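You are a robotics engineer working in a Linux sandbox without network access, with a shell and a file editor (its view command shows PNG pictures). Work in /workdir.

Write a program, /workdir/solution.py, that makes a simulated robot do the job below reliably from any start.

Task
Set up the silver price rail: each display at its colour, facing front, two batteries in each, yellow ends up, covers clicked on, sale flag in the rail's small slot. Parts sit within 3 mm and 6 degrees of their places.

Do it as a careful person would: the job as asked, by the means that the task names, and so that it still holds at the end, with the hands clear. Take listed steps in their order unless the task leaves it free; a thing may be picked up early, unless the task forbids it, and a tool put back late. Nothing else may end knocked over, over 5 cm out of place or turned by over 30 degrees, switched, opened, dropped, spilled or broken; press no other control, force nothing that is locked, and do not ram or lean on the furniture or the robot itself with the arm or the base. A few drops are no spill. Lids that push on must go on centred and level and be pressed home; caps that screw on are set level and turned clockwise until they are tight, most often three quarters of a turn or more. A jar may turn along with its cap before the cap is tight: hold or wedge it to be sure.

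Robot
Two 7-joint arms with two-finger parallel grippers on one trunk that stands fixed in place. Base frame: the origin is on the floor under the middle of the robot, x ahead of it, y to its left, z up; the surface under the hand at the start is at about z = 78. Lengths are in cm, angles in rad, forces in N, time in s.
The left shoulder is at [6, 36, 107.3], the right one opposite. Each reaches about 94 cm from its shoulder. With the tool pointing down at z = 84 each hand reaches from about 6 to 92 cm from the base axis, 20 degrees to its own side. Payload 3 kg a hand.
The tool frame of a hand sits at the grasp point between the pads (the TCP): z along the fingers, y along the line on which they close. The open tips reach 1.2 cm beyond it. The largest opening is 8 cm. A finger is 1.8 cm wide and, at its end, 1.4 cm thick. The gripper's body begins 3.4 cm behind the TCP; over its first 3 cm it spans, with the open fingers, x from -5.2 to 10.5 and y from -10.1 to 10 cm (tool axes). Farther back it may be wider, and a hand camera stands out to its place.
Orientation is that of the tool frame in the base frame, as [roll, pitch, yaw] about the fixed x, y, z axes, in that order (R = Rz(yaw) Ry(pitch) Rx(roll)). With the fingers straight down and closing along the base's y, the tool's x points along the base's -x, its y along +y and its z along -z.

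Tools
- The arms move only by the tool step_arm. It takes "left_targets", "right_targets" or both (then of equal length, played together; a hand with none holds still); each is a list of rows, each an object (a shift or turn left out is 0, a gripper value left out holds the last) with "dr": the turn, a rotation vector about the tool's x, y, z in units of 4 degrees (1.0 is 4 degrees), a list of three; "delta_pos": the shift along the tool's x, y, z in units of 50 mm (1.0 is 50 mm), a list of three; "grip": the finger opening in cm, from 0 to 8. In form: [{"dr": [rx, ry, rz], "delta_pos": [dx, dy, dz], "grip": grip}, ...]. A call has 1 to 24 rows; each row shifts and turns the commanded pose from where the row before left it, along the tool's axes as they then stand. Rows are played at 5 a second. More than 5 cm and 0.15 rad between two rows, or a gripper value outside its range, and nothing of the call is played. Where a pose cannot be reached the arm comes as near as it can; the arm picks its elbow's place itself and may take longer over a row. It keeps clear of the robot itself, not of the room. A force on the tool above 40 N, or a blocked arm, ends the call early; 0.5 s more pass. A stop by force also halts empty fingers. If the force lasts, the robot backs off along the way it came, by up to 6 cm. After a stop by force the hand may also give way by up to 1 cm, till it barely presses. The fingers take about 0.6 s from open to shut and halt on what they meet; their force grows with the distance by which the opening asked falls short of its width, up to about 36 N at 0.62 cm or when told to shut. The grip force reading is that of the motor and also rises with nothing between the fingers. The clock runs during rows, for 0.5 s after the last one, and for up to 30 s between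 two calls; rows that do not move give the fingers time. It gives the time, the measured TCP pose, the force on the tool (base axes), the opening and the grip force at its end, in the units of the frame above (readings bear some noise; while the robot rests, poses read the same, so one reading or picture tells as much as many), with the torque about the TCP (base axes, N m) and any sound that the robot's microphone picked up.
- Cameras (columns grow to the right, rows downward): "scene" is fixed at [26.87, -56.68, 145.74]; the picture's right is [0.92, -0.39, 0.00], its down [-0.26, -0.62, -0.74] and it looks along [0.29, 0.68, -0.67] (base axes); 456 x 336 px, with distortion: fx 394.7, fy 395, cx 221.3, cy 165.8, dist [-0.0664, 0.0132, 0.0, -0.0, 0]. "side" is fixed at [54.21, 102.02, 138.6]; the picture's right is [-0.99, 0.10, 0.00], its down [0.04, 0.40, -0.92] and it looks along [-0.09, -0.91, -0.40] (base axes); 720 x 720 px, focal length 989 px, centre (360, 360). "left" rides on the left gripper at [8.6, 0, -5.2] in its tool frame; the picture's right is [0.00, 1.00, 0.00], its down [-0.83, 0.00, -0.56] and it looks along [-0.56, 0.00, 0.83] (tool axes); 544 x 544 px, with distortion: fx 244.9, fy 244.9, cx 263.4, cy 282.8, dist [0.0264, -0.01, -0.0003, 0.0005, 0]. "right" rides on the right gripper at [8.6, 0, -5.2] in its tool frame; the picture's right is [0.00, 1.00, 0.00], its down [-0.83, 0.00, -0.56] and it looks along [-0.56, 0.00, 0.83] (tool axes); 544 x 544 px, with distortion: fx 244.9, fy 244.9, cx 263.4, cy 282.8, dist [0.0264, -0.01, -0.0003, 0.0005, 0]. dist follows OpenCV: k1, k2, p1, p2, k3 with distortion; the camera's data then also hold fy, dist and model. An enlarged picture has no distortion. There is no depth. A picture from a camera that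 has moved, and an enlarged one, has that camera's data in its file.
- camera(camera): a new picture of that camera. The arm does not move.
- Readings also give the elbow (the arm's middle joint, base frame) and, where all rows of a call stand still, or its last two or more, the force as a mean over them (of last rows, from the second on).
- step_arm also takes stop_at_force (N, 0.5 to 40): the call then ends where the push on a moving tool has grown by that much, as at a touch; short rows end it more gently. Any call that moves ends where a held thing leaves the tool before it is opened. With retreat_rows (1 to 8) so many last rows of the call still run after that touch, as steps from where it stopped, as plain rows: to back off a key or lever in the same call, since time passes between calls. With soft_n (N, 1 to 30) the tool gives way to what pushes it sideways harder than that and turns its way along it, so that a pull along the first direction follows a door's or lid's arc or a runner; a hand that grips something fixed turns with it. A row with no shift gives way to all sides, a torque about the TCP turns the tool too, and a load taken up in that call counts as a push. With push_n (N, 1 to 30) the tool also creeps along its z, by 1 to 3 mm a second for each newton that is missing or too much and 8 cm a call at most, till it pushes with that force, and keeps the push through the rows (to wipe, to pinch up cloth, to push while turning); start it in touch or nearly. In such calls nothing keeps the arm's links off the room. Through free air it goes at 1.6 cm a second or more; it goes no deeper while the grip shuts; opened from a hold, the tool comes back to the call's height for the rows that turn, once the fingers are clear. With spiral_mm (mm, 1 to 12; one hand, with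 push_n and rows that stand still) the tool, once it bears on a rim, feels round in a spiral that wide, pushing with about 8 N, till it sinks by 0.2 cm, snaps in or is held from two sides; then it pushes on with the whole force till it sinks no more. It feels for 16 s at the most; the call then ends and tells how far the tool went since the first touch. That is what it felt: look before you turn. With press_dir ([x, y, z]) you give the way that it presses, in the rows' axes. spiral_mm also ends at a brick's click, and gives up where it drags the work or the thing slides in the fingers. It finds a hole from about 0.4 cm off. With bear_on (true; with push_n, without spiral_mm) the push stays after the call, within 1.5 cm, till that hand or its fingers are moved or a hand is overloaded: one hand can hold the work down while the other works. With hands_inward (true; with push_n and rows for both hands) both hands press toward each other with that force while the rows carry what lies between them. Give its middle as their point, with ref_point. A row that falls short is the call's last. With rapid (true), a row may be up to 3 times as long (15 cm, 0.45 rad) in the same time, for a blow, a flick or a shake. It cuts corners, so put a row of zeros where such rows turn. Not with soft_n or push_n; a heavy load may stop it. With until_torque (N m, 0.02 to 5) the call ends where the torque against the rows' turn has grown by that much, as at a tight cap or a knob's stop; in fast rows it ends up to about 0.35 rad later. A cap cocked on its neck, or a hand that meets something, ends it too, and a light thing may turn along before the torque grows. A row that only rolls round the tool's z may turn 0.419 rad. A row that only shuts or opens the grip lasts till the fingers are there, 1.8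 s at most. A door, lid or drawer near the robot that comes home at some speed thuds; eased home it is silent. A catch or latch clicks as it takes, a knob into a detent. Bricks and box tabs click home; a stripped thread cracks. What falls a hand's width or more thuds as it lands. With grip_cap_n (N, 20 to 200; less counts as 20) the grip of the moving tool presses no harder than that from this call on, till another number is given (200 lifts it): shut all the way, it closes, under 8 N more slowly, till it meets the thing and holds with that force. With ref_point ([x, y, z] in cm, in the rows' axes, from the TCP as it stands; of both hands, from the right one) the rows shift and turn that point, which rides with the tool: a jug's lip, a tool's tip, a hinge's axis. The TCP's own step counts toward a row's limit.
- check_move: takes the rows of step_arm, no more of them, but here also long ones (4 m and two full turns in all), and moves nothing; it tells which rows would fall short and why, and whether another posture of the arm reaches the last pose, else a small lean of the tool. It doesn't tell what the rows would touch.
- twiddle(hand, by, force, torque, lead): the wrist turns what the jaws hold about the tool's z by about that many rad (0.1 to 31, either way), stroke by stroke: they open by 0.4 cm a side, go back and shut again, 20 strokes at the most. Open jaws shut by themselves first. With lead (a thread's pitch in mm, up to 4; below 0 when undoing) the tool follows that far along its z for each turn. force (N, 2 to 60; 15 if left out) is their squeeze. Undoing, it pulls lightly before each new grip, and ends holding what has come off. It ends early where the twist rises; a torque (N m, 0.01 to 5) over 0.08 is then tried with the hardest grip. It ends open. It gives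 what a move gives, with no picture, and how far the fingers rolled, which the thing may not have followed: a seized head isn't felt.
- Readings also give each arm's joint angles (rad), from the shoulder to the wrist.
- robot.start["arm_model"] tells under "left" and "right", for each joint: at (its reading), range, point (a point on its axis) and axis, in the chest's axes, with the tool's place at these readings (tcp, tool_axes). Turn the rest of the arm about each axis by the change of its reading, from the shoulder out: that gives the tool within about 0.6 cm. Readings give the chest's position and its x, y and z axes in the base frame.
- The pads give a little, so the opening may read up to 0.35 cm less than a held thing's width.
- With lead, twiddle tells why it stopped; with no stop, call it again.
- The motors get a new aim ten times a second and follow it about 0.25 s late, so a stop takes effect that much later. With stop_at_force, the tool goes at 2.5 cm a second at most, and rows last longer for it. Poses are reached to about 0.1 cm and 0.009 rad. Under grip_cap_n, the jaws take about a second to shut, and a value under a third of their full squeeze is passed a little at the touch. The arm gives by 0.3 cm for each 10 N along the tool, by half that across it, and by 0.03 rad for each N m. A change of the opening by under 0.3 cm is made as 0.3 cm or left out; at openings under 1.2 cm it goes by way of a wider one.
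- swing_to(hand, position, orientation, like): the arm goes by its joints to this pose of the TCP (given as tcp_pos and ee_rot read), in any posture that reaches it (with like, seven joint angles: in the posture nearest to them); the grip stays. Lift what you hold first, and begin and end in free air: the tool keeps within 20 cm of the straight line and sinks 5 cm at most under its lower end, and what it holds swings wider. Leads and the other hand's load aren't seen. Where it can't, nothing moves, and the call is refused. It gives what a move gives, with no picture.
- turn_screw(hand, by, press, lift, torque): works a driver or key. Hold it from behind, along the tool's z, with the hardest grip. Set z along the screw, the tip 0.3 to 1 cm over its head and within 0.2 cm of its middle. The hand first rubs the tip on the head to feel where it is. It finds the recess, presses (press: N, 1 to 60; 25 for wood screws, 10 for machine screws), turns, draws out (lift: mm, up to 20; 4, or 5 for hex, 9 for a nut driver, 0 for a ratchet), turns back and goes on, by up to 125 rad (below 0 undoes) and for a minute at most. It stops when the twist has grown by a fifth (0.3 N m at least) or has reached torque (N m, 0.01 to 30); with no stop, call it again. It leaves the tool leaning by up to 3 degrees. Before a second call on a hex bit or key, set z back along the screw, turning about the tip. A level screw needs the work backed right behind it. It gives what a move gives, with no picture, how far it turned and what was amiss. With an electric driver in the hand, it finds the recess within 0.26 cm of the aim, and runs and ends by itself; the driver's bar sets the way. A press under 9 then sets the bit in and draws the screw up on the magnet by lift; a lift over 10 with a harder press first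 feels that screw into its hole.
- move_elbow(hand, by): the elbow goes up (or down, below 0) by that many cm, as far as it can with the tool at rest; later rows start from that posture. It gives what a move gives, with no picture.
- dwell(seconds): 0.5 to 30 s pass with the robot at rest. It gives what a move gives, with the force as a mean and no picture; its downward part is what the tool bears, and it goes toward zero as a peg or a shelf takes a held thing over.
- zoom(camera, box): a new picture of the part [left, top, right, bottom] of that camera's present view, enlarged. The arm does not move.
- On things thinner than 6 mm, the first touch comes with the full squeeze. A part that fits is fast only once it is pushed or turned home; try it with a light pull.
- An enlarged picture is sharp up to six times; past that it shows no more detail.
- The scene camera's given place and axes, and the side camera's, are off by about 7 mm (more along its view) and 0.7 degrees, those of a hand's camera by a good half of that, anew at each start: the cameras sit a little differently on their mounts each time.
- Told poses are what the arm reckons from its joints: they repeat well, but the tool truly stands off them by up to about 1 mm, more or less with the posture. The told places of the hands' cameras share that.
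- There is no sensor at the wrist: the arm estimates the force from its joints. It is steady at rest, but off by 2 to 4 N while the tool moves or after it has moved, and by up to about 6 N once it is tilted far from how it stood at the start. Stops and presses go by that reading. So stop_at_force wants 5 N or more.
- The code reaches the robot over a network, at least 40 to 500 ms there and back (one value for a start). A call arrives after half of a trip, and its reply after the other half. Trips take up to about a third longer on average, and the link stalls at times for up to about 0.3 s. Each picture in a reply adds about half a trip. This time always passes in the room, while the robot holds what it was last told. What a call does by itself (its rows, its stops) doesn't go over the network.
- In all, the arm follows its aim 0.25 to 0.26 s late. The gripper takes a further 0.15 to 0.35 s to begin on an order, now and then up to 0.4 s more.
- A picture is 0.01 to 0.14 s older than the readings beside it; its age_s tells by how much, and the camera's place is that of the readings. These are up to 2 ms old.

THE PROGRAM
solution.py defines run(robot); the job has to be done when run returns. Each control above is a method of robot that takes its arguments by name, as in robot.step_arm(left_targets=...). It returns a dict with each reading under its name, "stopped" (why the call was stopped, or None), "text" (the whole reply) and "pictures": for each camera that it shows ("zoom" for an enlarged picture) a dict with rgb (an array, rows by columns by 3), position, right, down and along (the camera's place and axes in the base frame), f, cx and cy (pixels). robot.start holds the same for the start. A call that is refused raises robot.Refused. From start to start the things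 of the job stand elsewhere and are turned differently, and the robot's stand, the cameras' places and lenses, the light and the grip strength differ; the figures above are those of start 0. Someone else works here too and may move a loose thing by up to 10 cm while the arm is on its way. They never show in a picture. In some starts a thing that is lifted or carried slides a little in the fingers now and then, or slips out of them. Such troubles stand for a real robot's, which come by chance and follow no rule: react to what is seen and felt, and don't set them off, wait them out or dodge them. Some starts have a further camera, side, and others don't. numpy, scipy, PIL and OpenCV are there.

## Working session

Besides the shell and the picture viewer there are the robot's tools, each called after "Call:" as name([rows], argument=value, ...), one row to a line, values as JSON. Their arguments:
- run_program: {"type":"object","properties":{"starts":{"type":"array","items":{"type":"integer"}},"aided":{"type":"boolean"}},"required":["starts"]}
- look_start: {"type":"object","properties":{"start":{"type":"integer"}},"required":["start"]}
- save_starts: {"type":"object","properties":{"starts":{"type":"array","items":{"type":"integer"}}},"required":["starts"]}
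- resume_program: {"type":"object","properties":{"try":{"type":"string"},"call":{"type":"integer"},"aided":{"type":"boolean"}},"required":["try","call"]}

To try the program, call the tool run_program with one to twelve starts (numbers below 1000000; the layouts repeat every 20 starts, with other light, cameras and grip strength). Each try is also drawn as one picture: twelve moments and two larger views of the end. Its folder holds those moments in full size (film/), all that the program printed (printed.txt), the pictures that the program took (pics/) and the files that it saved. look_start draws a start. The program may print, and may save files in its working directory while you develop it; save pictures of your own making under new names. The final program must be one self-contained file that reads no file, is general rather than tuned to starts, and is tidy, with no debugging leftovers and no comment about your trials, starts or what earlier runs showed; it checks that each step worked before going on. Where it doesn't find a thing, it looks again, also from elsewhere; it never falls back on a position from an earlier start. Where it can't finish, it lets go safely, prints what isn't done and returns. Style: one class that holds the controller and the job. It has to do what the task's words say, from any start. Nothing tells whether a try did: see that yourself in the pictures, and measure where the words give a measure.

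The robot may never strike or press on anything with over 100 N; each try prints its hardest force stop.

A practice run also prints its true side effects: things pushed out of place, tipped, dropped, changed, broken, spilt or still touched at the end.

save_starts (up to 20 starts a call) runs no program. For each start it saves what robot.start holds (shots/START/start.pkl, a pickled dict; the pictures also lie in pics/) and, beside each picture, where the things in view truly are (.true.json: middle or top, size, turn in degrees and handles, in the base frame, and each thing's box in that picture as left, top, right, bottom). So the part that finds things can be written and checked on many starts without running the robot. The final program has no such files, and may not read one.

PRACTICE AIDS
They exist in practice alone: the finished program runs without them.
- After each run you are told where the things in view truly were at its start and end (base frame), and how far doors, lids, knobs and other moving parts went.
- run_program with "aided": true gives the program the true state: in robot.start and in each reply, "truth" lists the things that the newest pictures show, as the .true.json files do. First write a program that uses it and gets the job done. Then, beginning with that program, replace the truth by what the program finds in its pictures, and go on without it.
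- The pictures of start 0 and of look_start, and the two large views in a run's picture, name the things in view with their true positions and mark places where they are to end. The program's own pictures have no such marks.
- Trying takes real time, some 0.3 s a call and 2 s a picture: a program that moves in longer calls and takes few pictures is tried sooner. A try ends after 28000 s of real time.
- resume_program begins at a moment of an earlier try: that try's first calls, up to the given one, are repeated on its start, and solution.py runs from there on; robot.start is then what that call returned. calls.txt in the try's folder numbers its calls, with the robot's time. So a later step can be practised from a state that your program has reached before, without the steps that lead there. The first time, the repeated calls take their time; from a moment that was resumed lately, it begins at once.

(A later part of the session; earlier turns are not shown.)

```bash
cd /workdir; cat dev/src/c_vis.py
```

```text
    # ---- laying shapes over pictures

    def screens(self, view, thing):
        """The boxes that may hide a thing in a view."""
        others = [other for other in self.things if other is not thing and other is not view.load]
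        boxes = view.screens + [box for other in others for box in self.solids(other)]
        return boxes + (view.load_boxes if view.load is not thing else [])

    def scorer(self, thing, views, known=False):
        """A function that rates poses of a thing by how well they explain the views, from 0 to 1.

        Unless the thing is known to be about there, a pose that lacks its colour loses up to half of that.
        """
        layers = []
        for view in views:
            camera, (rows, columns) = self.camera(view), view.gap.shape
            grid = np.stack(np.meshgrid(np.arange(2, columns + 2, 4), np.arange(2, rows + 2, 4), 1), -1)
            rays = grid.reshape(-1, 3) @ inv(view.lens).T @ camera[:3, :3].T
            free = first_hit(place(camera), rays, self.screens(view, thing)).reshape(grid.shape[:2]) + 0.5
            free[[0, -1]] = free[:, [0, -1]] = 0
            hue, saturation, value = view.hsv
            vivid = ramp(saturation, 0.3, 0.5)
            own = vivid * np.exp(-(((hue - (thing.hue or 0) + 180) % 360 - 180) / 18) ** 2)
            looks = np.stack([own, vivid, 1 - vivid, (1 - vivid) * ramp(value, 0.25, 0.6), ramp(value, 0.8, 0.45)])
            layers.append((view, inv(camera), free, looks))

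        def score(poses, blur, count=None):
            """Edges count up to about blur cm from where they should be; count limits the samples."""
            by_edges, by_spots, by_colour = np.concatenate([
                [self.rate(thing.shape, chunk, blur, count, *layer) for layer in layers]
                for chunk in np.array_split(poses, len(poses) // 4000 + 1)], -1).swapaxes(0, 1)
            return np.mean(by_edges + by_spots * (known or ramp(by_colour, 0, UNSEEN)), 0) / 2
        return score

    @staticmethod
    def rate(shape, poses, blur, count, view, to_camera, free, looks):
        """Rates poses in one view: by the edges, by all spots, and by the spots of the thing's own colour."""
        local = (to_camera @ poses)[:, :3].astype(np.float32)
        eyes = -np.einsum("mij,mi->mj", local[:, :, :3], local[:, :, 3])
        matrix = view.lens.astype(np.float32) @ local

        def sight(group):
            """Where samples lie in the picture, whether they are hidden, and how far the eye is over their faces."""
            x, y, depth = (matrix[:, :, :3] @ group["point"].T + matrix[:, :, 3:]).swapaxes(0, 1)
            x, y = x / np.maximum(depth, 0.5), y / np.maximum(depth, 0.5)
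            pixel = tuple(np.clip(at + 0.5, 0, size - 1).astype(int) for at, size in zip((y, x), view.gap.shape))
            seen = (depth > 1) & (depth < free[pixel[0] // 4, pixel[1] // 4])
            over = [eyes @ faces.T - (group["point"] * faces).sum(1) for faces in group["faces"].swapaxes(0, 1)]
            return x, y, depth, pixel, seen, over

        def mean(fits, facing):
            weight = facing * np.where(seen, 1, 0.15)
            return ((weight * np.where(seen, fits, UNSEEN)).sum(1) + UNSEEN) / (weight.sum(1) + 1)

        edges, spots = shape.edges[:count], shape.spots[:count]
        x, y, depth, pixel, seen, (first, second) = sight(edges)
        dx, dy, dz = (matrix[:, :, :3] @ edges["along"].T).swapaxes(0, 1)
        dx, dy, normal = dx - x * dz, dy - y * dz, view.normal[pixel]
        across = (dx * normal[..., 0] + dy * normal[..., 1]) ** 2 / (dx ** 2 + dy ** 2 + 1e-6)
        width = (blur * float(view.lens[0, 0]) / np.maximum(depth, 1)) ** 2 + 2
        by_edges = mean(np.exp(-view.gap[pixel] ** 2 / (2 * width) - 6 * across),
                        np.where(edges["look"] == CONTOUR, first * second < 0, np.maximum(first, second) > 0))

        _, _, _, pixel, seen, (first, _) = sight(spots)
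        fits = looks[(spots["look"] - OWN, *pixel)]
        facing = ramp(first / norm(eyes, axis=1, keepdims=True), 0.15, 0.45)  # faces seen at a slant mirror the room
        return by_edges, mean(fits, facing), mean(fits, facing * (spots["look"] == OWN))

    def unevenness(self, cover, pose, views):
        """How much the closed faces of a cover in this pose look like its open side, from 0 to 1."""
        steps = [0.0]
        for view, face, aside in product(views, (X, -X, Z), (0, -0.5, 0.5)):
            camera = self.camera(view)
            line = apply(pose, face * COVER.size / 2 + np.cross(face, Y) * aside + spaced(7.8, 0.1) * Y)
            rays, screens = line - place(camera), [(middle, size + 0.6) for middle, size in self.screens(view, cover)]
            facing = unit(rays.mean(0)) @ pose[:3, :3] @ face < -0.25
            if facing and (first_hit(place(camera), rays, screens) > 1).all():
                values = picked(view.hsv[2], self.project(camera, view.lens, line)[0][None])[0] + 0.05
                steps.append(abs(np.log(values[4:] / values[:-4])).max())
        return ramp(max(steps), 0.1, 0.25)

    def climb(self, score, pose, spread, axes=AXES):
        """The best rated pose within about spread of the given one."""
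        spread, steps = np.array(spread), np.zeros((1, 6))
        for scale, count in ((1, 1500), (0.5, 500), (0.3, 400), (0.18, 300), (0.1, 300), (0.05, 200)):
            parents = steps[self.random.integers(len(steps), size=count)]
            steps = np.vstack([steps, parents + self.random.normal(size=(count, 6)) * spread * scale])
            rating = score(nudged(pose, steps, axes), blur=max(0.04, 0.4 * scale * spread[:3].max()), count=200)
            rating -= 0.002 * ((steps / spread) ** 2).sum(1)
            steps = steps[np.argsort(-rating)[:max(3, int(30 * scale))]]
        return nudged(pose, steps[0], axes)

    def match(self, thing, pose, view, window):
        """Pairs the edge points of a thing that are in sight with the edges found near them."""
        camera, edges = self.camera(view), thing.shape.edges
        eye = apply(inv(pose), place(camera))
        first, second = np.einsum("nfi,ni->fn", edges["faces"], eye - edges["point"]) > 0
        crest = unit(edges["faces"].sum(1))
        rim = unit(np.cross(edges["along"], edges["point"] - eye))
        rim *= np.sign((rim * crest).sum(1))[:, None]
        points = edges["point"] + (edges["rounding"] * (first ^ second))[:, None] * (rim - crest)

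        world = apply(pose, points)
        pixels, depth = self.project(camera, view.lens, world)
        boxes = [(middle, size - 0.05) for middle, size in self.screens(view, thing)]
        boxes += [(middle, size - 0.16) for middle, size in self.solids(thing, pose)]
        seen = np.where(edges["look"] == CONTOUR, first ^ second, first | second) & (depth > 2)
        seen &= ((pixels > 10) & (pixels < np.array(view.gap.shape[::-1]) - 10)).all(1)
        seen &= first_hit(place(camera), world - place(camera), boxes) > 1
        if not seen.any():
            return None
        points, pixels, scale = points[seen], pixels[seen], view.lens[0, 0] / depth[seen]
        along = unit(self.project(camera, view.lens, apply(pose, points + 0.01 * edges["along"][seen]))[0] - pixels)
        normal = along[:, ::-1] * (-1, 1)

        steps = np.arange(-16, 16.1, 0.5)
        line = pixels[:, None] + steps[:, None] * normal[:, None]
        profile = np.mean([picked(view.image, line + shift * along[:, None]) for shift in range(-2, 3)], 0)
        slope = norm(profile[:, 2:] - profile[:, :-2], axis=-1)
        before, slope, after, steps = slope[:, :-2], slope[:, 1:-1], slope[:, 2:], steps[2:-2]
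        contrast = slope / (norm(profile[:, 2:-2], axis=-1) + 0.4)
        near = np.exp(-0.5 * (steps / np.maximum(window * scale, 1.2)[:, None]) ** 2)
        merit = np.sqrt(np.minimum(contrast, 0.1)) * near * (slope >= before) * (slope > after) * (contrast > 0.008)
        best = np.arange(len(points)), merit.argmax(1)
        fine = 0.25 * (before - after)[best] / np.minimum((before + after - 2 * slope)[best], -1e-9)
        found = (merit[best] > 0) & (near[best] > 0.1)
        weight = ramp(contrast[best], 0, 0.03) / np.hypot(0.5, 0.025 * scale)
        return SimpleNamespace(camera=camera, lens=view.lens, points=points[found],
                               normal=(normal * weight[:, None])[found],
                               pixels=(pixels + (steps[best[1]] + fine)[:, None] * normal)[found])

    def refine(self, thing, pose, views, spread, axes=AXES):
        """Fits a pose to the edges near it; the thing's last pose counts as known to within spread."""
        def misfit(step):
            tried = nudged(pose, step, axes)
            parts = [2 * offset(thing.pose, tried, axes) / spread]
            for pair in pairs:
                pixels, _ = self.project(pair.camera, pair.lens, apply(tried, pair.points))
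                miss = ((pixels - pair.pixels) * pair.normal).sum(1)
                parts.append(np.sign(miss) * np.sqrt(np.log1p(miss ** 2)))
            return np.concatenate(parts)

        for window in (0.1, 0.06, 0.04):
            pairs = list(filter(None, (self.match(thing, pose, view, window) for view in views)))
            pose = nudged(pose, least_squares(misfit, np.zeros(6), x_scale="jac", max_nfev=20).x, axes)
        return pose

    def measure(self, thing, views, spread, axes=AXES, least=0.5):
        """The pose of a thing that is within about spread of its last one, or None if it isn't there.

        It counts as unmoved unless another pose explains the views better.
        """
        score, spread = self.scorer(thing, views, known=True), np.array(spread)
        starts = thing.pose, self.climb(score, thing.pose, spread, axes)
        poses = np.array([self.refine(thing, start, views, spread, axes) for start in starts])
        ratings = score(poses, blur=0.06) - (0, 0.02)
        return poses[ratings.argmax()] if ratings.max() > least else None

    def locate(self, thing, views, spread, axes=AXES, least=0.5):
        """Updates the pose of a thing from views, if they show it near its last one."""
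        if thing is self.rail:
            self.set_pose(thing, levelled(thing.pose))
            spread = np.minimum(spread, (1, 1, 0.04, 0.002, 0.002, 0.02))
        pose = self.measure(thing, views, spread, axes, least)
        if pose is not None:
            self.set_pose(thing, pose)
        return pose is not None

    def calibrate(self, landmarks, views):
        """Finds how the hand cameras sit on their mounts, from things that all views must agree on."""
        sightings = [(index, view, self.measure(thing, [view], np.repeat((0.7, 0.015), 3)))
                     for index, thing in enumerate(landmarks) for view in views]
        sightings = [(index, view, inv(self.camera(view)) @ pose)
                     for index, view, pose in sightings if pose is not None]

        def state(steps):
            errors = dict(zip(SIDES, nudged(np.eye(4), steps[:2])))
            return errors, [nudged(thing.pose, step) for thing, step in zip(landmarks, steps[2:])]

        def misfit(steps):
            steps = steps.reshape(-1, 6)
            errors, poses = state(steps)
            parts = [offset(poses[index], view.told @ errors[view.hand] @ seen) / np.repeat((0.06, 0.004), 3)
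                     for index, view, seen in sightings]
            parts += [offset(levelled(pose), pose)[3:5] / 0.002 for pose in poses]
            return np.concatenate(parts + list(steps[:2] / np.repeat((0.5, 0.008), 3)))

        result = least_squares(misfit, np.zeros(6 * len(landmarks) + 12), loss="soft_l1", x_scale="jac")
        self.camera_errors, poses = state(result.x.reshape(-1, 6))
        for thing, pose in zip(landmarks, poses):
            self.set_pose(thing, levelled(pose))
        return all(len({id(view) for _, view, _ in sightings if view.hand == hand}) >= 3 for hand in SIDES)

    def standing(self, shape, middle, extent):
        """Random poses of a thing that stands anywhere in a region."""
        return frame(middle + self.random.uniform(-1, 1, (SEEDS, 3)) * extent + Z * shape.size[2] / 2,
                     self.random.uniform(-np.pi, np.pi, (SEEDS, 1)) * Z)

    def strewn(self, thing, middle, radius):
        """Random poses of a thing that stands, lies or leans on what is round a place."""
        size = thing.shape.size
        poses = self.standing(thing.shape, middle, radius * (X + Y))
        if thing is not self.rail:
            lean = self.random.normal(size=(SEEDS, 3)) * self.random.exponential(0.12, (SEEDS, 1))
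            poses = poses @ frame(turn=lean) @ self.random.choice(QUARTER_TURNS, SEEDS)
        feet = place(poses) + self.random.normal(size=(SEEDS, 3)) * (X + Y) * size.max() / 5
        ground = self.ground(feet, self.obstacles(but=thing))
        poses[:, 2, 3] = ground + abs(poses[:, 2, :3]) @ size / 2 + 0.2 - self.random.exponential(0.4, SEEDS)
        return poses

    def candidates(self, thing, views, poses, count):
        """The likeliest poses of a thing near any of the given ones, best first."""
        score, turn = self.scorer(thing, views), min(0.3, 1.5 / thing.shape.size.max())
        lean = turn if poses[:, 2, 2].min() < 0.99 else 0.002
        spread = np.array((0.6, 0.6, 0.4, lean, lean, turn))
        poses = poses[np.argsort(-self.scorer(thing, views[:2])(poses, blur=0.7, count=20))[:8000]]
        poses = poses[gap_between([(poses, np.zeros(3))], self.obstacles(but=thing) + [self.table()]) > -0.5]
        for keep, blur in ((600, 0.5), (300, 0.3), (200, 0.2)):
            poses = poses[np.argsort(-score(poses, blur=blur, count=100))[:keep]]
            steps = self.random.normal(size=(8, len(poses), 6)) * spread * blur * 1.5
            tried = [poses] + [nudged(poses, step) for step in steps]
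            ratings = [score(group, blur=blur, count=100) for group in tried]
            poses = np.array(tried)[np.argmax(ratings, 0), np.arange(len(poses))]
        poses, best = poses[np.argsort(-np.max(ratings, 0))], []
        while len(poses) and len(best) < count:
            best.append(self.climb(score, poses[0], 0.7 * spread))
            near = norm(place(poses) - place(poses[0]), axis=1) < 2.5
            poses = poses[~near | (abs(poses[:, :3, 2] @ poses[0, :3, 2]) < 0.9)]
        return sorted((pose for pose in best if not self.taken(thing, pose)),
                      key=lambda pose: -score(pose[None], blur=0.1)[0])

    def taken(self, thing, pose):
        """Tells whether a pose is that of a known twin of a thing, or lies deep inside something."""
        twins = [other for other in self.things if other.shape is thing.shape and other is not thing]
        depth = -gap_between([(pose, np.zeros(3))], self.obstacles(but=thing) + [self.table()])
        return depth > 0.6 or any(norm(place(pose) - place(other.pose)) < 1 for other in twins)

    def confirm(self, thing, pose, views, least=0.5):
        """Takes a candidate pose for a thing if the views bear it out."""
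        if self.taken(thing, pose):
            return False
        last, turn = thing.pose, min(0.06, 0.4 / thing.shape.size.max())
        lean = 0.02 if pose[2, 2] > 0.999 else turn
        self.set_pose(thing, pose)
        self.locate(thing, views, (0.15, 0.15, 0.15, lean, lean, turn), least=0)
        borne_out = self.scorer(thing, views)(thing.pose[None], blur=0.06)[0] > least
        if not borne_out:
            self.set_pose(thing, last)
        return borne_out

    def discover(self, shape, hue, views, middle, extent, wanted=1):
        """Adds up to so many new things of one kind from a region, and returns them."""
        found = []
        for pose in self.candidates(new_thing(shape, hue), views, self.standing(shape, middle, extent), 2 * wanted + 4):
            thing = new_thing(shape, hue)
            if len(found) < wanted and self.confirm(thing, pose, views):
                found.append(thing)
                self.things.append(thing)
        return found
```

```bash
cd /workdir; sed -n 1,270p dev/src/d_job.py
```

```text
    # ---- finding things

    def nearest_hand(self, point):
        return min(SIDES, key=lambda hand: norm(point - SHOULDERS[hand]) - 10 * (hand == self.hand))

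    def rail_views(self):
        """Wide pictures of the table, one after the other, from ever new places."""
        yield from [self.make_view(hand, self.robot.start["pictures"][hand]) for hand in SIDES]
        for x, y in product((60, 45, 72), (5, 25, -18)):
            self.use(self.nearest_hand(np.array([x, y, TABLE_HEIGHT])))
            yield self.look_from(np.array([x, y, TABLE_HEIGHT]), 0, 0, 40)

    def survey(self):
        """Finds the rail and the board, calibrates the cameras on them and returns the pictures."""
        for view in self.rail_views():
            self.things = []
            if not self.discover(RAIL, None, [view], np.array([60, 3, TABLE_HEIGHT + 1.4]), (26, 38, 1.2)):
                continue
            middle, views = apply(self.things.pop().pose, (-6, -4, 0)), []
            for hand, side in SIDES.items():
                self.use(hand)
                views += [self.look_from(middle + (x, y * side, 0), yaw, pitch, distance)
                          for (x, y), yaw, pitch, distance in SURVEY]
            for shape, hue, depth in ((RAIL, None, 1.5), (BOARD, BLUE, 2.9)):
                any(self.discover(shape, hue, [one], middle - Z * depth, (18, 18, 0.8)) for one in views[::len(SURVEY)])
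            if len(self.things) == 2 and self.calibrate(self.things, views):
                self.rail, self.board = self.things
                return views
        raise RuntimeError("the rail and its parts board were not found")

    def mark_hues(self, views):
        """The hues of the colour marks in front of the rail's pockets."""
        hues = []
        for y in POCKETS:
            points, sightings = apply(self.rail.pose, (-1.85, y, 1.5) + spaced(7, 0.5) * Y), []
            for view in views:
                camera = self.camera(view)
                pixels = self.project(camera, view.lens, points)[0].round().astype(int)
                inside = ((pixels >= 0) & (pixels < view.gap.shape[::-1])).all(1)
                hue, saturation, _ = view.hsv
                sightings += [hue[row, column] for column, row in pixels[inside] if saturation[row, column] > 0.4]
            angles = np.exp(1j * np.radians(sightings))
            hues.append(sightings[np.argmin(abs(angles[:, None] - angles).sum(1))])
        return hues

    def collect(self, shape, hue, wanted, views):
        """Finds the parts of one kind, with more pictures for those that the views don't show."""
        found = self.discover(shape, hue, views, apply(self.board.pose, (0, 0, -0.7)), (15, 28, 1.0), wanted)
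        while len(found) < wanted:
            found.append(new_thing(shape, hue))
            if not self.search(found[-1], self.board_spots()):
                raise RuntimeError(f"a {shape.name} was not found")
            self.things.append(found[-1])
        return found

    def board_spots(self):
        """Places on the board, each with the sides that it is to be looked at from."""
        return [(apply(self.board.pose, (-3, y, 0)), sides) for sides in SIGHTS for y in (-16, 0, 16)]

    def inspect(self, thing, pose):
        """Looks closely at where a thing may be, and takes its pose from these pictures if they show it."""
        size = thing.shape.size
        views = [self.look_from(place(pose), yaw, pitch, 19, (pose, size + 1.5)) for yaw, pitch in CLOSE_UPS]
        poses = self.candidates(thing, views, self.strewn(thing, place(pose), 1.5), 6)
        score = self.scorer(thing, views)
        alike = QUARTER_TURNS[norm(abs(QUARTER_TURNS[:, :3, :3]) @ size - size, axis=1) < 0.5]
        poses = [self.climb(score, turned, np.repeat((0.15, 0.03), 3)) for best in poses[:1] for turned in best @ alike]
        ratings, least = [score(pose[None], blur=0.06)[0] for pose in poses], 0.65
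        if thing.shape is COVER:  # it has no colour to tell it by, and only its open side tells which way up it is
            ratings = [rating - 0.12 * self.unevenness(thing, pose, views) for rating, pose in zip(ratings, poses)]
            least = 0.72
        return bool(poses) and self.confirm(thing, poses[np.argmax(ratings)], views, least)

    def follow_neighbours(self, thing, views):
        """Notes where the loose parts next to a thing have been pushed."""
        for part in self.things:
            near = gap_between([self.box(part)], [self.box(thing)]) < 4
            if near and loose(part) and part is not thing and part is not self.held:
                poses = self.candidates(part, views, self.strewn(part, place(part.pose), 5), 3)
                ratings = self.scorer(part, views)(np.array([part.pose] + poses), blur=0.1)
                if poses and ratings[1] > max(0.62, ratings[0] + 0.1):
                    self.confirm(part, poses[0], views)

    def search(self, thing, spots):
        """Looks for a thing round each of the spots in turn."""
        for middle, sides in spots:
            if not self.held:
                self.use(self.nearest_hand(middle))
            views = [self.look_from(middle, yaw, pitch, 30) for yaw, pitch in sides]
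            poses = self.candidates(thing, views, self.strewn(thing, middle, 14), 8)
            likely = poses and self.scorer(thing, views)(poses[0][None], blur=0.1)[0] > 0.55
            if likely and self.inspect(thing, poses[0]):
                self.follow_neighbours(thing, views)
                return True
        return False

    def find_again(self, thing):
        """Searches for a thing that has been moved or has fallen, first round its last place."""
        middle = np.r_[place(thing.pose)[:2], place(self.board.pose)[2]]
        return self.search(thing, [(middle, sides) for sides in SIGHTS[:2]] + self.board_spots())

    # ---- planning

    def clearance(self, tool, opening, part):
        """How far the hand would be from every thing but the part; the fingertips may just touch the board."""
        ground = self.solids(self.board) + [self.table()]
        boxes = [(raised(pose, -0.4), size) for pose, size in ground]
        boxes += [box for thing in self.things if thing is not part and thing is not self.board
                  for box in self.solids(thing)]
        return gap_between(hand_boxes(tool, opening), boxes)

    def headroom(self, tool, part):
        """How far above a pose the hand has to stay to let go of the part freely."""
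        lifts = np.arange(0, 2.5, 0.1)
        free = self.clearance(frame(np.outer(lifts, Z)) @ tool, part.width + 1, part) > 0.15
        return lifts[free.argmax()] if free.any() else np.inf

    @staticmethod
    def goal(part):
        """Where a part is to end, upright, with its host as last measured."""
        return raised(levelled(part.host.pose @ part.seat), part.shape.size[2] / 2 - part.shape.entry)

    @staticmethod
    def grasp_pose(part, hold):
        """The tool at its place on the part; straight down where it would lean only a little."""
        tool = part.pose @ hold["tool"]
        return tool_pose(place(tool), tool_yaw(tool)) if tool[2, 2] < -0.995 else tool

    def meeting(self, left, right):
        """Where a part is passed on: over the board, with the hands in these holds slanting evenly toward it."""
        across = unit(right[..., :3, 2] - left[..., :3, 2] + 0.001 * left[..., :3, 1])
        ahead = unit(np.cross(left[..., :3, 2] + right[..., :3, 2] + 0.3 * left[..., :3, 0], across))
        pose = frame(place(self.board.pose) + 24 * Z + 0 * across)
        pose[..., :3, :3] = np.stack([ahead, across, np.cross(ahead, across)], -2)
        return pose

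    def passing_costs(self, left, right):
        """How hard it is for the two hands to take these holds on one part at the same time."""
        gap = gap_between(*(hand_boxes(hold["tool"], hold["width"] + 1.2) for hold in (left, right)))
        pose = self.meeting(left["tool"], right["tool"])
        cost = strain("left", pose @ left["tool"]) + strain("right", pose @ right["tool"])
        return np.where(gap > 0.3, cost + 2 * ramp(gap, 1.0, 0.3), np.inf)

    def seating_costs(self, part, hand):
        """How hard it is to seat a part, for each of its turns and holds."""
        shape = part.shape
        tools = raised(self.goal(part), max(0.2, shape.entry - 1.8)) @ shape.turns[:, None] @ shape.holds["tool"]
        free = (self.clearance(tools, shape.holds["width"] + 1, part) > 0.15) & (tools[..., 2, 2] < -0.99)
        return np.where(free, strain(hand, tools), np.inf)

    def choose(self, part, taking_costs):
        """The next hold, from which the part gets seated with the fewest hand-overs and the least strain."""
        holds = part.shape.holds
        seating = {hand: self.seating_costs(part, hand) for hand in SIDES}
        to_go = {hand: seating[hand].min(0) + holds["cost"] for hand in SIDES}
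        for passes in range(4):
            if passes == 1:
                passing = self.passing_costs(holds[:, None], holds)
            if passes:
                to_go = {"left": (passing + to_go["right"]).min(1) + holds["cost"],
                         "right": (passing.T + to_go["left"]).min(1) + holds["cost"]}
            cost, hand, index = min((cost, hand, index) for hand, costs in taking_costs.items()
                                    for index, cost in enumerate(costs + part.misses + to_go[hand]))
            if cost < np.inf:
                return SimpleNamespace(hand=hand, index=index, hold=holds[index], passes=passes,
                                       turn=part.shape.turns[seating[hand][:, index].argmin()])
        return None

    def rolled(self, pose):
        """The pose of a round part, turned about its axis till its y is level: along the rail if it stands."""
        side = np.cross(Z, pose[:3, 2]) if abs(pose[2, 2]) < 0.99 else self.rail.pose[:3, 1]
        return pose @ frame(turn=Z * np.arctan2(-side @ pose[:3, 0], side @ pose[:3, 1]))

    def plan(self, part):
        """How to pick a part up from where it is, or None if the hands can't get at it."""
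        if part.shape is BATTERY:
            part.pose = self.rolled(part.pose)
        holds = part.shape.holds
        tools = np.array([self.grasp_pose(part, hold) for hold in holds])
        narrow, wide = (self.clearance(tools, holds["width"] + play, part) > 0.15 for play in (1, 2))
        costs = np.where(narrow & (tools[:, 2, 2] < -0.65), 0.5 * ~wide + 10 * (1 + tools[:, 2, 2]), np.inf)
        plan = self.choose(part, {hand: costs + strain(hand, tools) + (hand != self.hand) for hand in SIDES})
        if plan:
            roomy = self.clearance(self.grasp_pose(part, plan.hold), plan.hold["width"] + 2, part) > 0.15
            plan.opening = plan.hold["width"] + 1 + roomy
        return plan

    def pushes(self, part):
        """Ways to push a lying part: the point pushed, the part's motions step by step, and a cost for each step."""
        middle, length = place(part.pose), unit(part.pose[:3, part.shape.size.argmax()] * (X + Y))
        foot = np.r_[middle[:2], self.ground(middle[None], self.solids(self.board))[0] + 0.55]
        steps, angles = np.arange(0, 30, 0.7), np.arange(0, 1.5, 0.1)
        for way in (*spokes(4, np.arctan2(length[1], length[0]) * 2 / np.pi), *spokes(4) @ self.rail.pose[:3, :3].T):
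            yield foot, frame(np.outer(steps, way)), 2 + 0.15 * steps
        for end, sense in product(np.outer((-1, 1), length) * part.shape.size.max(), (-Z, Z)):
            pivot = middle - 0.2 * end
            yield foot + 0.38 * end, frame(pivot, np.outer(angles, sense)) @ frame(-pivot), angles

    def crowding(self, part, motions):
        """How little room there is to take a part after each of these motions; infinite once its way is barred."""
        poses, sole = motions @ part.pose, corners(*self.box(part))[:, 2].min()
        blocks = [box for box in self.obstacles(but=part) if corners(*box)[:, 2].max() > sole + 1.1]
        room = gap_between(self.solids(part, poses), blocks)
        margin = (BOARD.size / 2 - abs(place(inv(self.board.pose) @ poses)))[:, :2].min(1)
        passable = np.minimum.accumulate((room > min(room[0], 0) - 0.5) & (margin > min(margin[0] - 0.3, 1.2)))
        holds = part.shape.holds[(part.pose @ part.shape.holds["tool"])[:, 2, 2] < -0.8]
        room = gap_between(hand_boxes(poses[:, None] @ holds["tool"], holds["width"] + 1), blocks).max(1, initial=-3)
        return np.where(passable, 9 * (room < 0.2) - 2 * np.clip(room, -3, 1), np.inf)

    def beside(self, part, point, way):
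        """Poses of the shut fingers, upright or leaning, from which they push on a point of a part; and their costs."""
        spots = np.array(list(product(np.arange(1.5, 8, 0.3), (0, -0.6, 0.6))))
        yaws = heading(self.rail.pose) + np.arange(8) * np.pi / 4
        turns = np.array([backed(tool_pose(Z * abs(pitch), yaw) @ frame(turn=Y * pitch), FINGERTIP)
                          for yaw, pitch in product(yaws, (0, -0.3, 0.3, -0.45, 0.45))])
        tools = frame(point - spots @ [way, np.cross(Z, way)])[:, None] @ turns
        near = abs(gap_between(hand_boxes(tools, 0), self.solids(part)) - 0.4) < 0.16
        return tools[near], (2 * abs(spots[:, 1:]) + 20 * (1 + turns[:, 2, 2]))[near]

    def plan_shove(self, part):
        """How the shut fingers push a part to where it can be taken, best away from the rail; or None."""
        best, least = None, np.inf
        for point, motions, costs in self.pushes(part):
            way = unit(apply(motions[1], point) - point)
            tools, tool_costs = self.beside(part, point, way)
            paths = frame(np.einsum("sij,tj->sti", motions[:, :3], tools[:, :, 3]) - place(tools)) @ tools
            free = np.minimum.accumulate(self.clearance(paths, 0, part) > 0.15)
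            tried = [ramp(way @ shove.way, 0.3, 0.9) for shove in part.shoves if norm(point - shove.point) < 2]
            costs = (costs + self.crowding(part, motions))[:, None] + tool_costs
            costs += 10 * sum(tried) + 3 * max(0, way @ self.rail.pose[:3, 0])
            for hand in SIDES:
                totals = np.where(free, costs + strain(hand, tools), np.inf)[4:]
                if totals.min(initial=np.inf) < least:
                    last, index = np.unravel_index(totals.argmin(), totals.shape)
                    best = SimpleNamespace(hand=hand, path=paths[:last + 5, index], point=point, way=way)
                    least = totals.min()
        return best

    # ---- handling

    @staticmethod
    def box(thing):
        return thing.pose, thing.shape.size

    def holding(self):
        """Tells whether the part is still between the fingers."""
        if self.held and self.opening < 0.55 * self.held.width:
            self.held = None
        return self.held is not None

    def grasp(self, part, hold):
        """Closes in on a part that lies ahead of the open fingers, and shuts them on it."""
        opening = self.opening
        spread = STANDING if part.pose[2, 2] > 0.99 else LOOSE
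        if not self.locate(part, [self.look(self.box(part))], spread):
            return False
        tool = self.grasp_pose(part, hold)
        self.move(backed(tool, FINGERTIP + 0.6 - apply(inv(tool), corners(*self.box(part)))[:, 2].min()))
        if not self.locate(part, [self.look(self.box(part))], spread):
            return False
        tool = self.grasp_pose(part, hold)
        if not self.feel(tool) and apply(inv(self.tool), place(tool))[2] > 0.35:
            return False
        self.grip(0)
        if abs(self.opening - hold["width"]) > 0.35:
            self.grip(opening)
            return False
        return True

    def take(self, part):
```

```bash
cd /workdir; sed -n 270,520p dev/src/d_job.py; cat dev/wrap.py; cat dev/one.py
```

```text
    def take(self, part):
        """Notes that the working hand now holds a part."""
        self.held, part.in_tool, part.width = part, inv(self.tool) @ part.pose, self.opening

    def pick(self, part, plan):
        """Takes the part and draws it out of its place."""
        self.use(plan.hand)
        self.travel(self.grasp_pose(part, plan.hold), grip=plan.opening)
        if not self.grasp(part, plan.hold):
            return False
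        part.origin = part.pose
        self.take(part)
        self.rise()
        return self.holding()

    def shove(self, part):
        """Pushes a fallen part that the fingers can't get round into the open."""
        lying = abs(part.pose[2, part.shape.size.argmax()]) < 0.95
        if lying and (plan := self.plan_shove(part)):
            part.shoves.append(plan)
            first, *stops = plan.path[np.linspace(0, len(plan.path) - 1, 5).astype(int)]
            self.use(plan.hand)
            self.travel(first, grip=0)
            self.feel(backed(first, 3))
            free = self.feel(first)
            for tool in stops:
                free = free and self.move(tool, stride=0.5, stop_at_force=11)
            self.set_pose(part, frame(place(self.tool) - place(first)) @ part.pose)
            self.rise()

    def hand_over(self, part):
        """Passes the held part to the other hand; returns that hand's plan, or None if it went wrong."""
        giver, taker = self.hand, OTHER[self.hand]
        self.locate(part, [self.look(self.box(part))], LOOSE, least=0.68)
        holds = {giver: {"tool": inv(part.in_tool), "width": part.width}, taker: part.shape.holds}
        plan = self.choose(part, {taker: self.passing_costs(holds["left"], holds["right"])})
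        if not plan:
            return None
        holds[taker] = plan.hold
        self.travel(self.meeting(holds["left"]["tool"], holds["right"]["tool"]) @ inv(part.in_tool))
        if not self.holding():
            return None
        self.hand, self.held = taker, None
        self.move(backed(part.pose @ plan.hold["tool"], 20), grip=plan.hold["width"] + 1.2)
        self.move(backed(part.pose @ plan.hold["tool"], 7))
        keeper = taker if self.grasp(part, plan.hold) else giver
        self.hand = OTHER[keeper]
        self.grip(holds[self.hand]["width"] + 1.2)
        self.move(backed(self.tool, 14), stride=2)
        self.use(keeper)
        self.take(part)
        return plan if keeper == taker and self.holding() else None

    def look_at_seat(self, part):
        """An enlarged picture of a part and of the stretch of its host that shows where its seat is."""
        size = (5.0, 14.0, 0.0) if part.host is self.rail else (2.2, 8.4, 3.0)
        middle = place(part.seat) if part.host is self.rail else Z * 2
        return self.look(self.box(part), (part.host.pose @ frame(middle), np.array(size)))

    def measure_load(self, view):
        """Measures how the part sits in the fingers, where it may have slid."""
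        return any(self.locate(self.held, [view], scale * np.array(HELD), self.tool[:3, :3], least)
                   for scale, least in ((1, 0.62), (2.5, 0.62), (1, 0.5)))

    def carry(self, part):
        """Brings the held part beside and above its seat and measures both; returns that picture."""
        for _ in range(3):
            tool = self.goal(part) @ inv(part.in_tool)
            aside = 3.0 * np.sign(tool[:2, 1] @ (SHOULDERS[self.hand] - place(tool))[:2])
            self.travel(tool @ frame(Y * aside))
            if not self.holding():
                return None
            view = self.look_at_seat(part)
            self.measure_load(view)
            if self.locate(part.host, [view], STANDING):
                return view
            if not self.find_again(self.rail):
                return None
        return None

    def line_up(self, part, shift, first_view, heights):
        """Lowers the held part to just above its seat, correcting by what each picture shows."""
        sole = corners(frame(-Z * part.shape.size[2] / 2), part.shape.size * (X + Y))
        aside = frame(self.tool[:3, :2] @ shift)
        for height in heights:
            self.feel(raised(aside @ self.goal(part), part.shape.entry + height) @ inv(part.in_tool))
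            if not self.holding():
                return False
            view = self.look_at_seat(part)
            measured = self.measure_load(view)
            self.locate(part.host, [first_view, view], MEASURED)
            miss = apply(part.pose, sole) - apply(aside @ self.goal(part), sole)
            if measured and height < 0.5 and abs(miss[:, :2]).max() < 0.06:
                break
        return True

    def standoff(self, part):
        """How high a part stands over its seat; infinite if it is not in line with the seat."""
        ends = np.outer((-0.5, 0.5), Z * part.shape.size[2])
        foot, top = apply(part.pose, ends) - apply(self.goal(part), ends)
        upright = norm((top - foot)[:2]) < 0.12 * part.shape.size[2] and abs(top[2] - foot[2]) < 0.5
        return foot[2] if upright and norm(foot[:2]) < 0.55 and foot[2] > -0.6 else np.inf

    def insert(self, part):
        """Sets the held part into its seat, as deep as the fingers allow."""
        first_view = self.carry(part)
        if first_view is None:
            return False
        above = raised(self.goal(part), part.shape.entry + 2.0) @ inv(part.in_tool)
        self.travel(above)
        self.move(above)
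        for attempt, shift in enumerate(OFFERS):
            if not self.line_up(part, shift, first_view, (0.4, 0.4, 0.4) if attempt else (1.3, 0.4, 0.4, 0.4)):
                return False
            short = self.headroom(self.goal(part) @ inv(part.in_tool), part)
            short = short if 0.2 < short < np.inf else -0.15
            self.feel(raised(self.tool, place(self.goal(part))[2] + short - place(part.pose)[2]))
            if not self.holding():
                return False
            self.measure_load(self.look(self.box(part)))
            if self.standoff(part) < max(short, 0) + 0.38:
                return True
            depth = place(self.goal(part))[2] + part.shape.entry - place(part.pose)[2]
            self.move(raised(self.tool, max(0.5, depth + 0.4)))
        return False

    def press(self, part):
        """Presses on a part, harder step by step, till it clicks or the force is reached; then eases off."""
        limit = 36 if part.shape is COVER else 10
        for depth in (0.5, *[0.25] * 11):
            pushed = self.move(raised(self.tool, -depth), stride=0.2)
            part.clicked = any(sound in str(self.reply.get("heard")) for sound in ("snap", "click"))
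            force = self.reply[self.hand + "_ft_force"][2]
            if part.clicked or force > limit or not pushed:
                break
        self.move(raised(self.tool, max(0.0, force / 20)))

    def push_home(self, part):
        """Presses a part that is in its seat, but not home, with the shut fingers."""
        touch = tool_pose(np.r_[place(part.pose)[:2], self.top(part) + FINGERTIP], tool_yaw(self.tool))
        self.travel(touch, grip=0)
        self.feel(raised(touch, -0.2))
        self.press(part)
        self.rise()

    def let_go(self):
        part, self.held = self.held, None
        self.grip(part.width + 1.0)
        self.rise()

    def put_down(self):
        """Sets the held part down where it came from."""
        tool = self.held.origin @ inv(self.held.in_tool)
        if tool[2, 2] > -0.65:
            tool = tool_pose(place(self.held.origin))
        self.travel(tool)
        self.feel(tool)
        if self.holding():
            self.let_go()

    def transfer(self, part, plan):
        """Takes a part to its seat, or else back to where it was."""
        first_hold = plan.index
        plan = plan if self.pick(part, plan) else None
        while plan and plan.passes:
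            plan = self.hand_over(part)
        if plan:
            part.seat = part.seat @ plan.turn
        else:
            part.misses[first_hold] += 1
        if plan and self.insert(part):
            if part.shape is COVER:
                self.press(part)
            self.let_go()
        elif self.holding():
            self.put_down()
        self.rise()

    def seen_in_seat(self, part):
        """Looks for a part in its seat if it was last over it."""
        if self.standoff(part) == np.inf:
            return False
        self.set_pose(part, self.goal(part))
        return self.locate(part, [self.look_at_seat(part)], (0.2, 0.2, 0.4, 0.03, 0.03, 0.03))

    def fit(self, part, plan):
        """Tries once to bring a part home, and looks where it then is."""
        part.tries += 1
        if plan:
            self.transfer(part, plan)
        else:
            self.shove(part)
        for pushes in range(3):
            if not (self.seen_in_seat(part) or part.clicked or self.find_again(part)):
                raise RuntimeError(f"a {part.shape.name} was lost")
            latched = part.shape is not COVER or part.clicked or pushes == 2
            part.fitted = latched and self.standoff(part) < 0.3
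            if part.fitted or pushes == 2 or self.standoff(part) > part.shape.entry - 0.4:
                break
            self.push_home(part)

    # ---- the job

    def take_stock(self):
        """Finds all parts and gives each its seat; returns them in the stages of the job."""
        views = self.survey()
        hues = self.mark_hues(views)
        views = [views[index] for index in (0, 5, 1, 6)]
        displays = [self.collect(DISPLAY, hue, 1, views)[0] for hue in hues]
        flags = self.collect(FLAG, RED, 1, views)
        batteries = self.collect(BATTERY, YELLOW, 6, views)
        covers = self.collect(COVER, None, 3, views)
        for parts in (batteries, covers):
            parts.sort(key=lambda part: apply(inv(self.rail.pose), place(part.pose)) @ (-0.1, 1, 0))
        seats = [(self.rail, (0, y, 1.5)) for y in POCKETS]
        seats += [(display, (0, y, 3.4)) for display in displays for y in BORES]
        seats += [(display, (0, 0, 4.4)) for display in displays] + [(self.rail, (0, SLOT, 1.5))]
        for part, (host, mouth) in zip(displays + batteries + covers + flags, seats):
            part.host, part.seat = host, frame(mouth)
        return displays, batteries, covers, flags

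    def assemble(self, stages):
        """Fits the parts stage by stage, first those that are easiest to take."""
        for parts in stages:
            while waiting := [part for part in parts if not part.fitted]:
                plans = [self.plan(part) for part in waiting]
                best = np.argmin([100 * plan.passes + plan.hold["cost"] if plan else 1000 + part.tries
                                  for part, plan in zip(waiting, plans)])
                if waiting[best].tries == 12:
                    raise RuntimeError(f"a {waiting[best].shape.name} could not be brought home")
                self.fit(waiting[best], plans[best])

    def work(self):
        try:
            self.assemble(self.take_stock())
            print("The price rail is set up.")
        except Exception as error:
            waiting = [thing.shape.name for thing in self.things if loose(thing)]
            print(f"Stopped: {error}. Not fitted: {', '.join(waiting) or 'all parts'}.")
            if self.holding():
                self.put_down()
        for hand in SIDES:
            self.park(hand)


def run(robot):
    RailSetter(robot).work()


import pickle, time, traceback, os
NAMES={'display':'price display','battery':'battery','cover':'battery cover','sale flag':'sale flag','rail':'price rail','parts board':'parts board'}
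SH={x.name:x for x in (BOARD,RAIL,DISPLAY,BATTERY,COVER,FLAG)}
class Spy:
    def __init__(s,r): s.r=r; s.start=r.start; s.Refused=r.Refused; s.truth=r.start.get('truth',[]); s.n=0; s.t=0; s.ev=[]
    def __getattr__(s,name):
        def f(**k):
            o=getattr(s.r,name)(**k); s.n+=1; s.truth=o.get('truth',s.truth); s.t=o.get('t',s.t)
            if name=='step_arm':
                h='left' if 'left_targets' in k else 'right'; st=o['stopped'] or ''
                far=[l[l.find('(row'):] for l in o['text'].split('\n') if 'reach' in l or 'short' in l]
                if far and 'stretched' not in far[0]: s.ev.append(f'LIMIT@{s.n} {far[0][:40]}')
                note('  step',s.n,h[0],len(k[h+'_targets']),o[h+'_tcp_pos'],'F',o[h+'_ft_force'],'w',o[h+'_width'],'q',np.array(o[h+'_joint angles']).round(1),st[20:70],o.get('heard',''),*far)
                if 'left the' in st: s.ev.append(f'SLIP@{s.n} z{o[h+"_tcp_pos"][2]}')
                elif st and 'changed by' not in st: s.ev.append(f'STOP@{s.n} {st[-50:]}')
                if o.get('heard') and o['heard']!='snap': s.ev.append(f'heard {o["heard"]}@{s.n}')
            elif name not in ('zoom','camera'): note('  call',s.n,name,np.array(o.get(k.get('hand','left')+'_joint angles',0)),o.get('stopped')); s.ev.append(f'{name}@{s.n}')
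            return o
        return f
LOG=open('log.txt','w')
def note(*a): print(*a,file=LOG,flush=True)
np.set_printoptions(precision=2,suppress=True,linewidth=250)
def show(p):
    return 'None' if not p else f"{p.hand[0]} passes {p.passes} at {place(p.hold['tool'])} way {p.hold['tool'][:3,2]} cl {p.hold['tool'][:3,1]} c {p.hold['cost']:.1f}"
class Dev(RailSetter):
    def __init__(s,r):
        super().__init__(r); s.V=[]; s.M=[]; s.ev=r.ev; s.tries=0
    def snap(s,t): return (id(t),t.shape.name,t.hue,t.pose.copy())
    def make_view(s,hand,picture):
        v=super().make_view(hand,picture); v.n=len(s.V); v.call=s.robot.n
        s.V.append(dict(call=s.robot.n,hand=hand,pic={k:x for k,x in picture.items() if k!='rgb'},screens=v.screens,load=id(v.load) if v.load else None,load_boxes=v.load_boxes,tool=s.tools[hand],truth=s.robot.truth,width=s.reply[hand+'_width'],other=(s.tools[OTHER[hand]],s.reply[OTHER[hand]+'_width'])))
        return v
    def err(s,th,pose):
        T=[t for t in s.robot.truth if t['name']==NAMES[th.shape.name]]
        if not T or pose is None: return None
        t=min(T,key=lambda t:norm(place(pose)-t['centre']))
        return np.r_[place(pose)-t['centre'],(np.degrees(heading(pose))-t['yaw'])%180-90 if th.shape is not BATTERY else 0,np.degrees(np.arccos(np.clip(pose[2,2],-1,1))),t['tilt']]
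    def measure(s,thing,views,spread,axes=AXES,least=0.5):
        rec=dict(thing=s.snap(thing),things=[s.snap(t) for t in s.things],views=[v.n for v in views],spread=spread,axes=axes,errors=dict(s.camera_errors),held=thing is s.held,call=s.robot.n,truth=s.robot.truth)
        p=super().measure(thing,views,spread,axes,-1); s.rating=s.scorer(thing,views,least>0)(p[None],blur=0.06)[0]; p=p if s.rating>least+0.01 else None; rec.update(pose=p,rating=s.rating); s.M.append(rec)
        note('   M%d'%(len(s.M)-1),thing.shape.name,'HELD' if thing is s.held else '',[v.call for v in views],'r %.2f'%s.rating,'FAIL' if p is None else f'moved {offset(thing.pose,p,axes)*np.repeat((1,57.3),3)} err {s.err(thing,p)}', place(inv(s.tool)@p) if thing is s.held and p is not None else '')
        if p is None and s.rail and s.tries is not None: s.ev.append(f'nofit {thing.shape.name[:3]} M{len(s.M)-1} {s.rating:.2f}')
        if p is not None and thing is s.held and norm(place(p)-place(thing.pose))>0.42: s.ev.append(f'slid {norm(place(p)-place(thing.pose)):.1f}')
        return p
    def calibrate(s,l,v):
        r=super().calibrate(l,v); note('CAL',r,[offset(np.eye(4),s.camera_errors[h])*np.repeat((1,100),3) for h in SIDES],[s.err(t,t.pose) for t in l]); return r
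    def line_up(s,*a):
        s.tries+=1; return super().line_up(*a)
    def push_home(s,p):
        s.ev.append(f'push@{s.robot.n}'); return super().push_home(p)
    def find_again(s,t):
        n=s.robot.n; k=s.tries; s.tries=None; r=super().find_again(t); s.tries=k; e=s.err(t,t.pose); s.ev.append(f'refind@{n} {r and place(inv(s.rail.pose)@t.pose).round(1)} up{t.pose[2,2]:.1f}'+(f' ERR{e}' if r and e is not None and (norm(e[:3])>0.5 or abs(e[4]-e[5])>8) else '')); return r
    def take_stock(s):
        try:
            r=super().take_stock()
            if s.ev: print('before:',*[e for e in s.ev if not e.startswith('nofit')],end='; ')
            s.ev.clear(); return r
        except BaseException: note(traceback.format_exc()); raise
    def dump(s):
        th=[dict(vars(t),shape=t.shape.name,host=next((i for i,o in enumerate(s.things) if o is t.host),None)) for t in s.things]
        pickle.dump((th,{k:getattr(s,k) for k in ('hand','mounts','camera_errors','whites','lenses')}),open(f'state_{s.robot.n}.pkl','wb'))
    def load(s,path):
        th,rest=pickle.load(open(path,'rb')); vars(s).update(rest)
        s.things=[SimpleNamespace(**{**vars(new_thing(SH[t['shape']],None)),**t,'shape':SH[t['shape']],'misses':np.zeros(len(SH[t['shape']].holds))}) for t in th]
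        for t in s.things: t.host=None if t.host is None else s.things[t.host]
        s.rail,s.board=s.things[:2]
        return [[t for t in s.things if t.shape is x] for x in (DISPLAY,BATTERY,COVER,FLAG)]
    def choose(s,part,c):
        p=super().choose(part,c)
        if s.held: note('NEXT',show(p))
        return p
    def hand_over(s,part):
        n=s.robot.n; r=super().hand_over(part); s.ev.append(f'pass@{n} {"ok" if r else "FAILED"}'); return r
    def plan_shove(s,part):
        r=super().plan_shove(part); s.ev.append(f'shove@{s.robot.n} '+(f'{place(r.path[0])[:2]}>{place(r.path[-1])[:2]} {r.hand[0]} z{r.path[0,:3,2]}' if r else 'NOWAY')); return r
    def grasp(s,part,hold):
        r=super().grasp(part,hold)
        if not r: s.ev.append(f'nograsp@{s.robot.n}')
        return r
    def fit(s,part,plan):
        s.dump(); note('FIT',part.shape.name,place(part.pose),'call',s.robot.n,show(plan)); s.tries=0
        if not plan: s.ev.append('NOPLAN')
        try: super().fit(part,plan); r=part.fitted
        except BaseException: note(traceback.format_exc()); print(*s.ev); raise
        note('FIT END',r,s.tries,s.ev)
        print(part.shape.name[0]+s.hand[0].upper()+str(s.tries)+('' if r else '-'),*[e for e in s.ev if e[:5] not in ('heard','swing')],end='; '); s.ev.clear(); return r
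RESUME=None
def run(robot):
    s=Dev(Spy(robot)); t=time.time()
    try:
        if RESUME: s.take_stock=lambda: s.load(RESUME)
        s.work()
    finally:
        print(*s.ev,'real %.0f cpu %.0f pics %d'%(time.time()-t,time.process_time(),len(s.V)))
        pickle.dump((s.V,s.M,s.whites),open('log.pkl','wb'))

# harness: only the first stage that has waiting parts
def assemble(s,stages): RailSetter.assemble(s,[next(p for p in stages if any(not x.fitted for x in p))])
Dev.assemble=assemble
```

```bash
cd /workdir; ls runs | tail -60 | tr '\n' ' '; echo; for f in runs/04[7-9]*/printed.txt runs/051*/printed.txt; do echo "$f: $(grep -o 'nograsp@[0-9]* refind@[0-9]* \[[^]]*\] up[-0-9.]*' $f | tr '\n' '|')"; done | grep nograsp; ls runs/051_* -d | head -3; ls $(ls -d runs/051* | head -1)
```

```text
048_start112 048_start113 048_start114 048_start115 048_start116 048_start117 048_start120 048_start123 048_start126 048_start129 049_start130 049_start131 049_start132 049_start133 049_start134 049_start135 049_start136 049_start137 049_start140 049_start141 049_start142 049_start143 050_start0 050_start1 050_start10 050_start11 050_start2 050_start3 050_start4 050_start5 050_start6 050_start7 050_start8 050_start9 051_start204 051_start205 051_start206 051_start207 051_start208 051_start209 051_start218 051_start219 051_start224 051_start225 052_start5 053_start7 054_start0 055_start2 056_start32 056_start35 056_start36 056_start37 056_start38 056_start39 056_start40 056_start41 056_start42 056_start43 056_start53 056_start54 
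runs/051_start204
runs/051_start205
runs/051_start206
calls.txt
film
film.png
pics
printed.txt
solution.py
```

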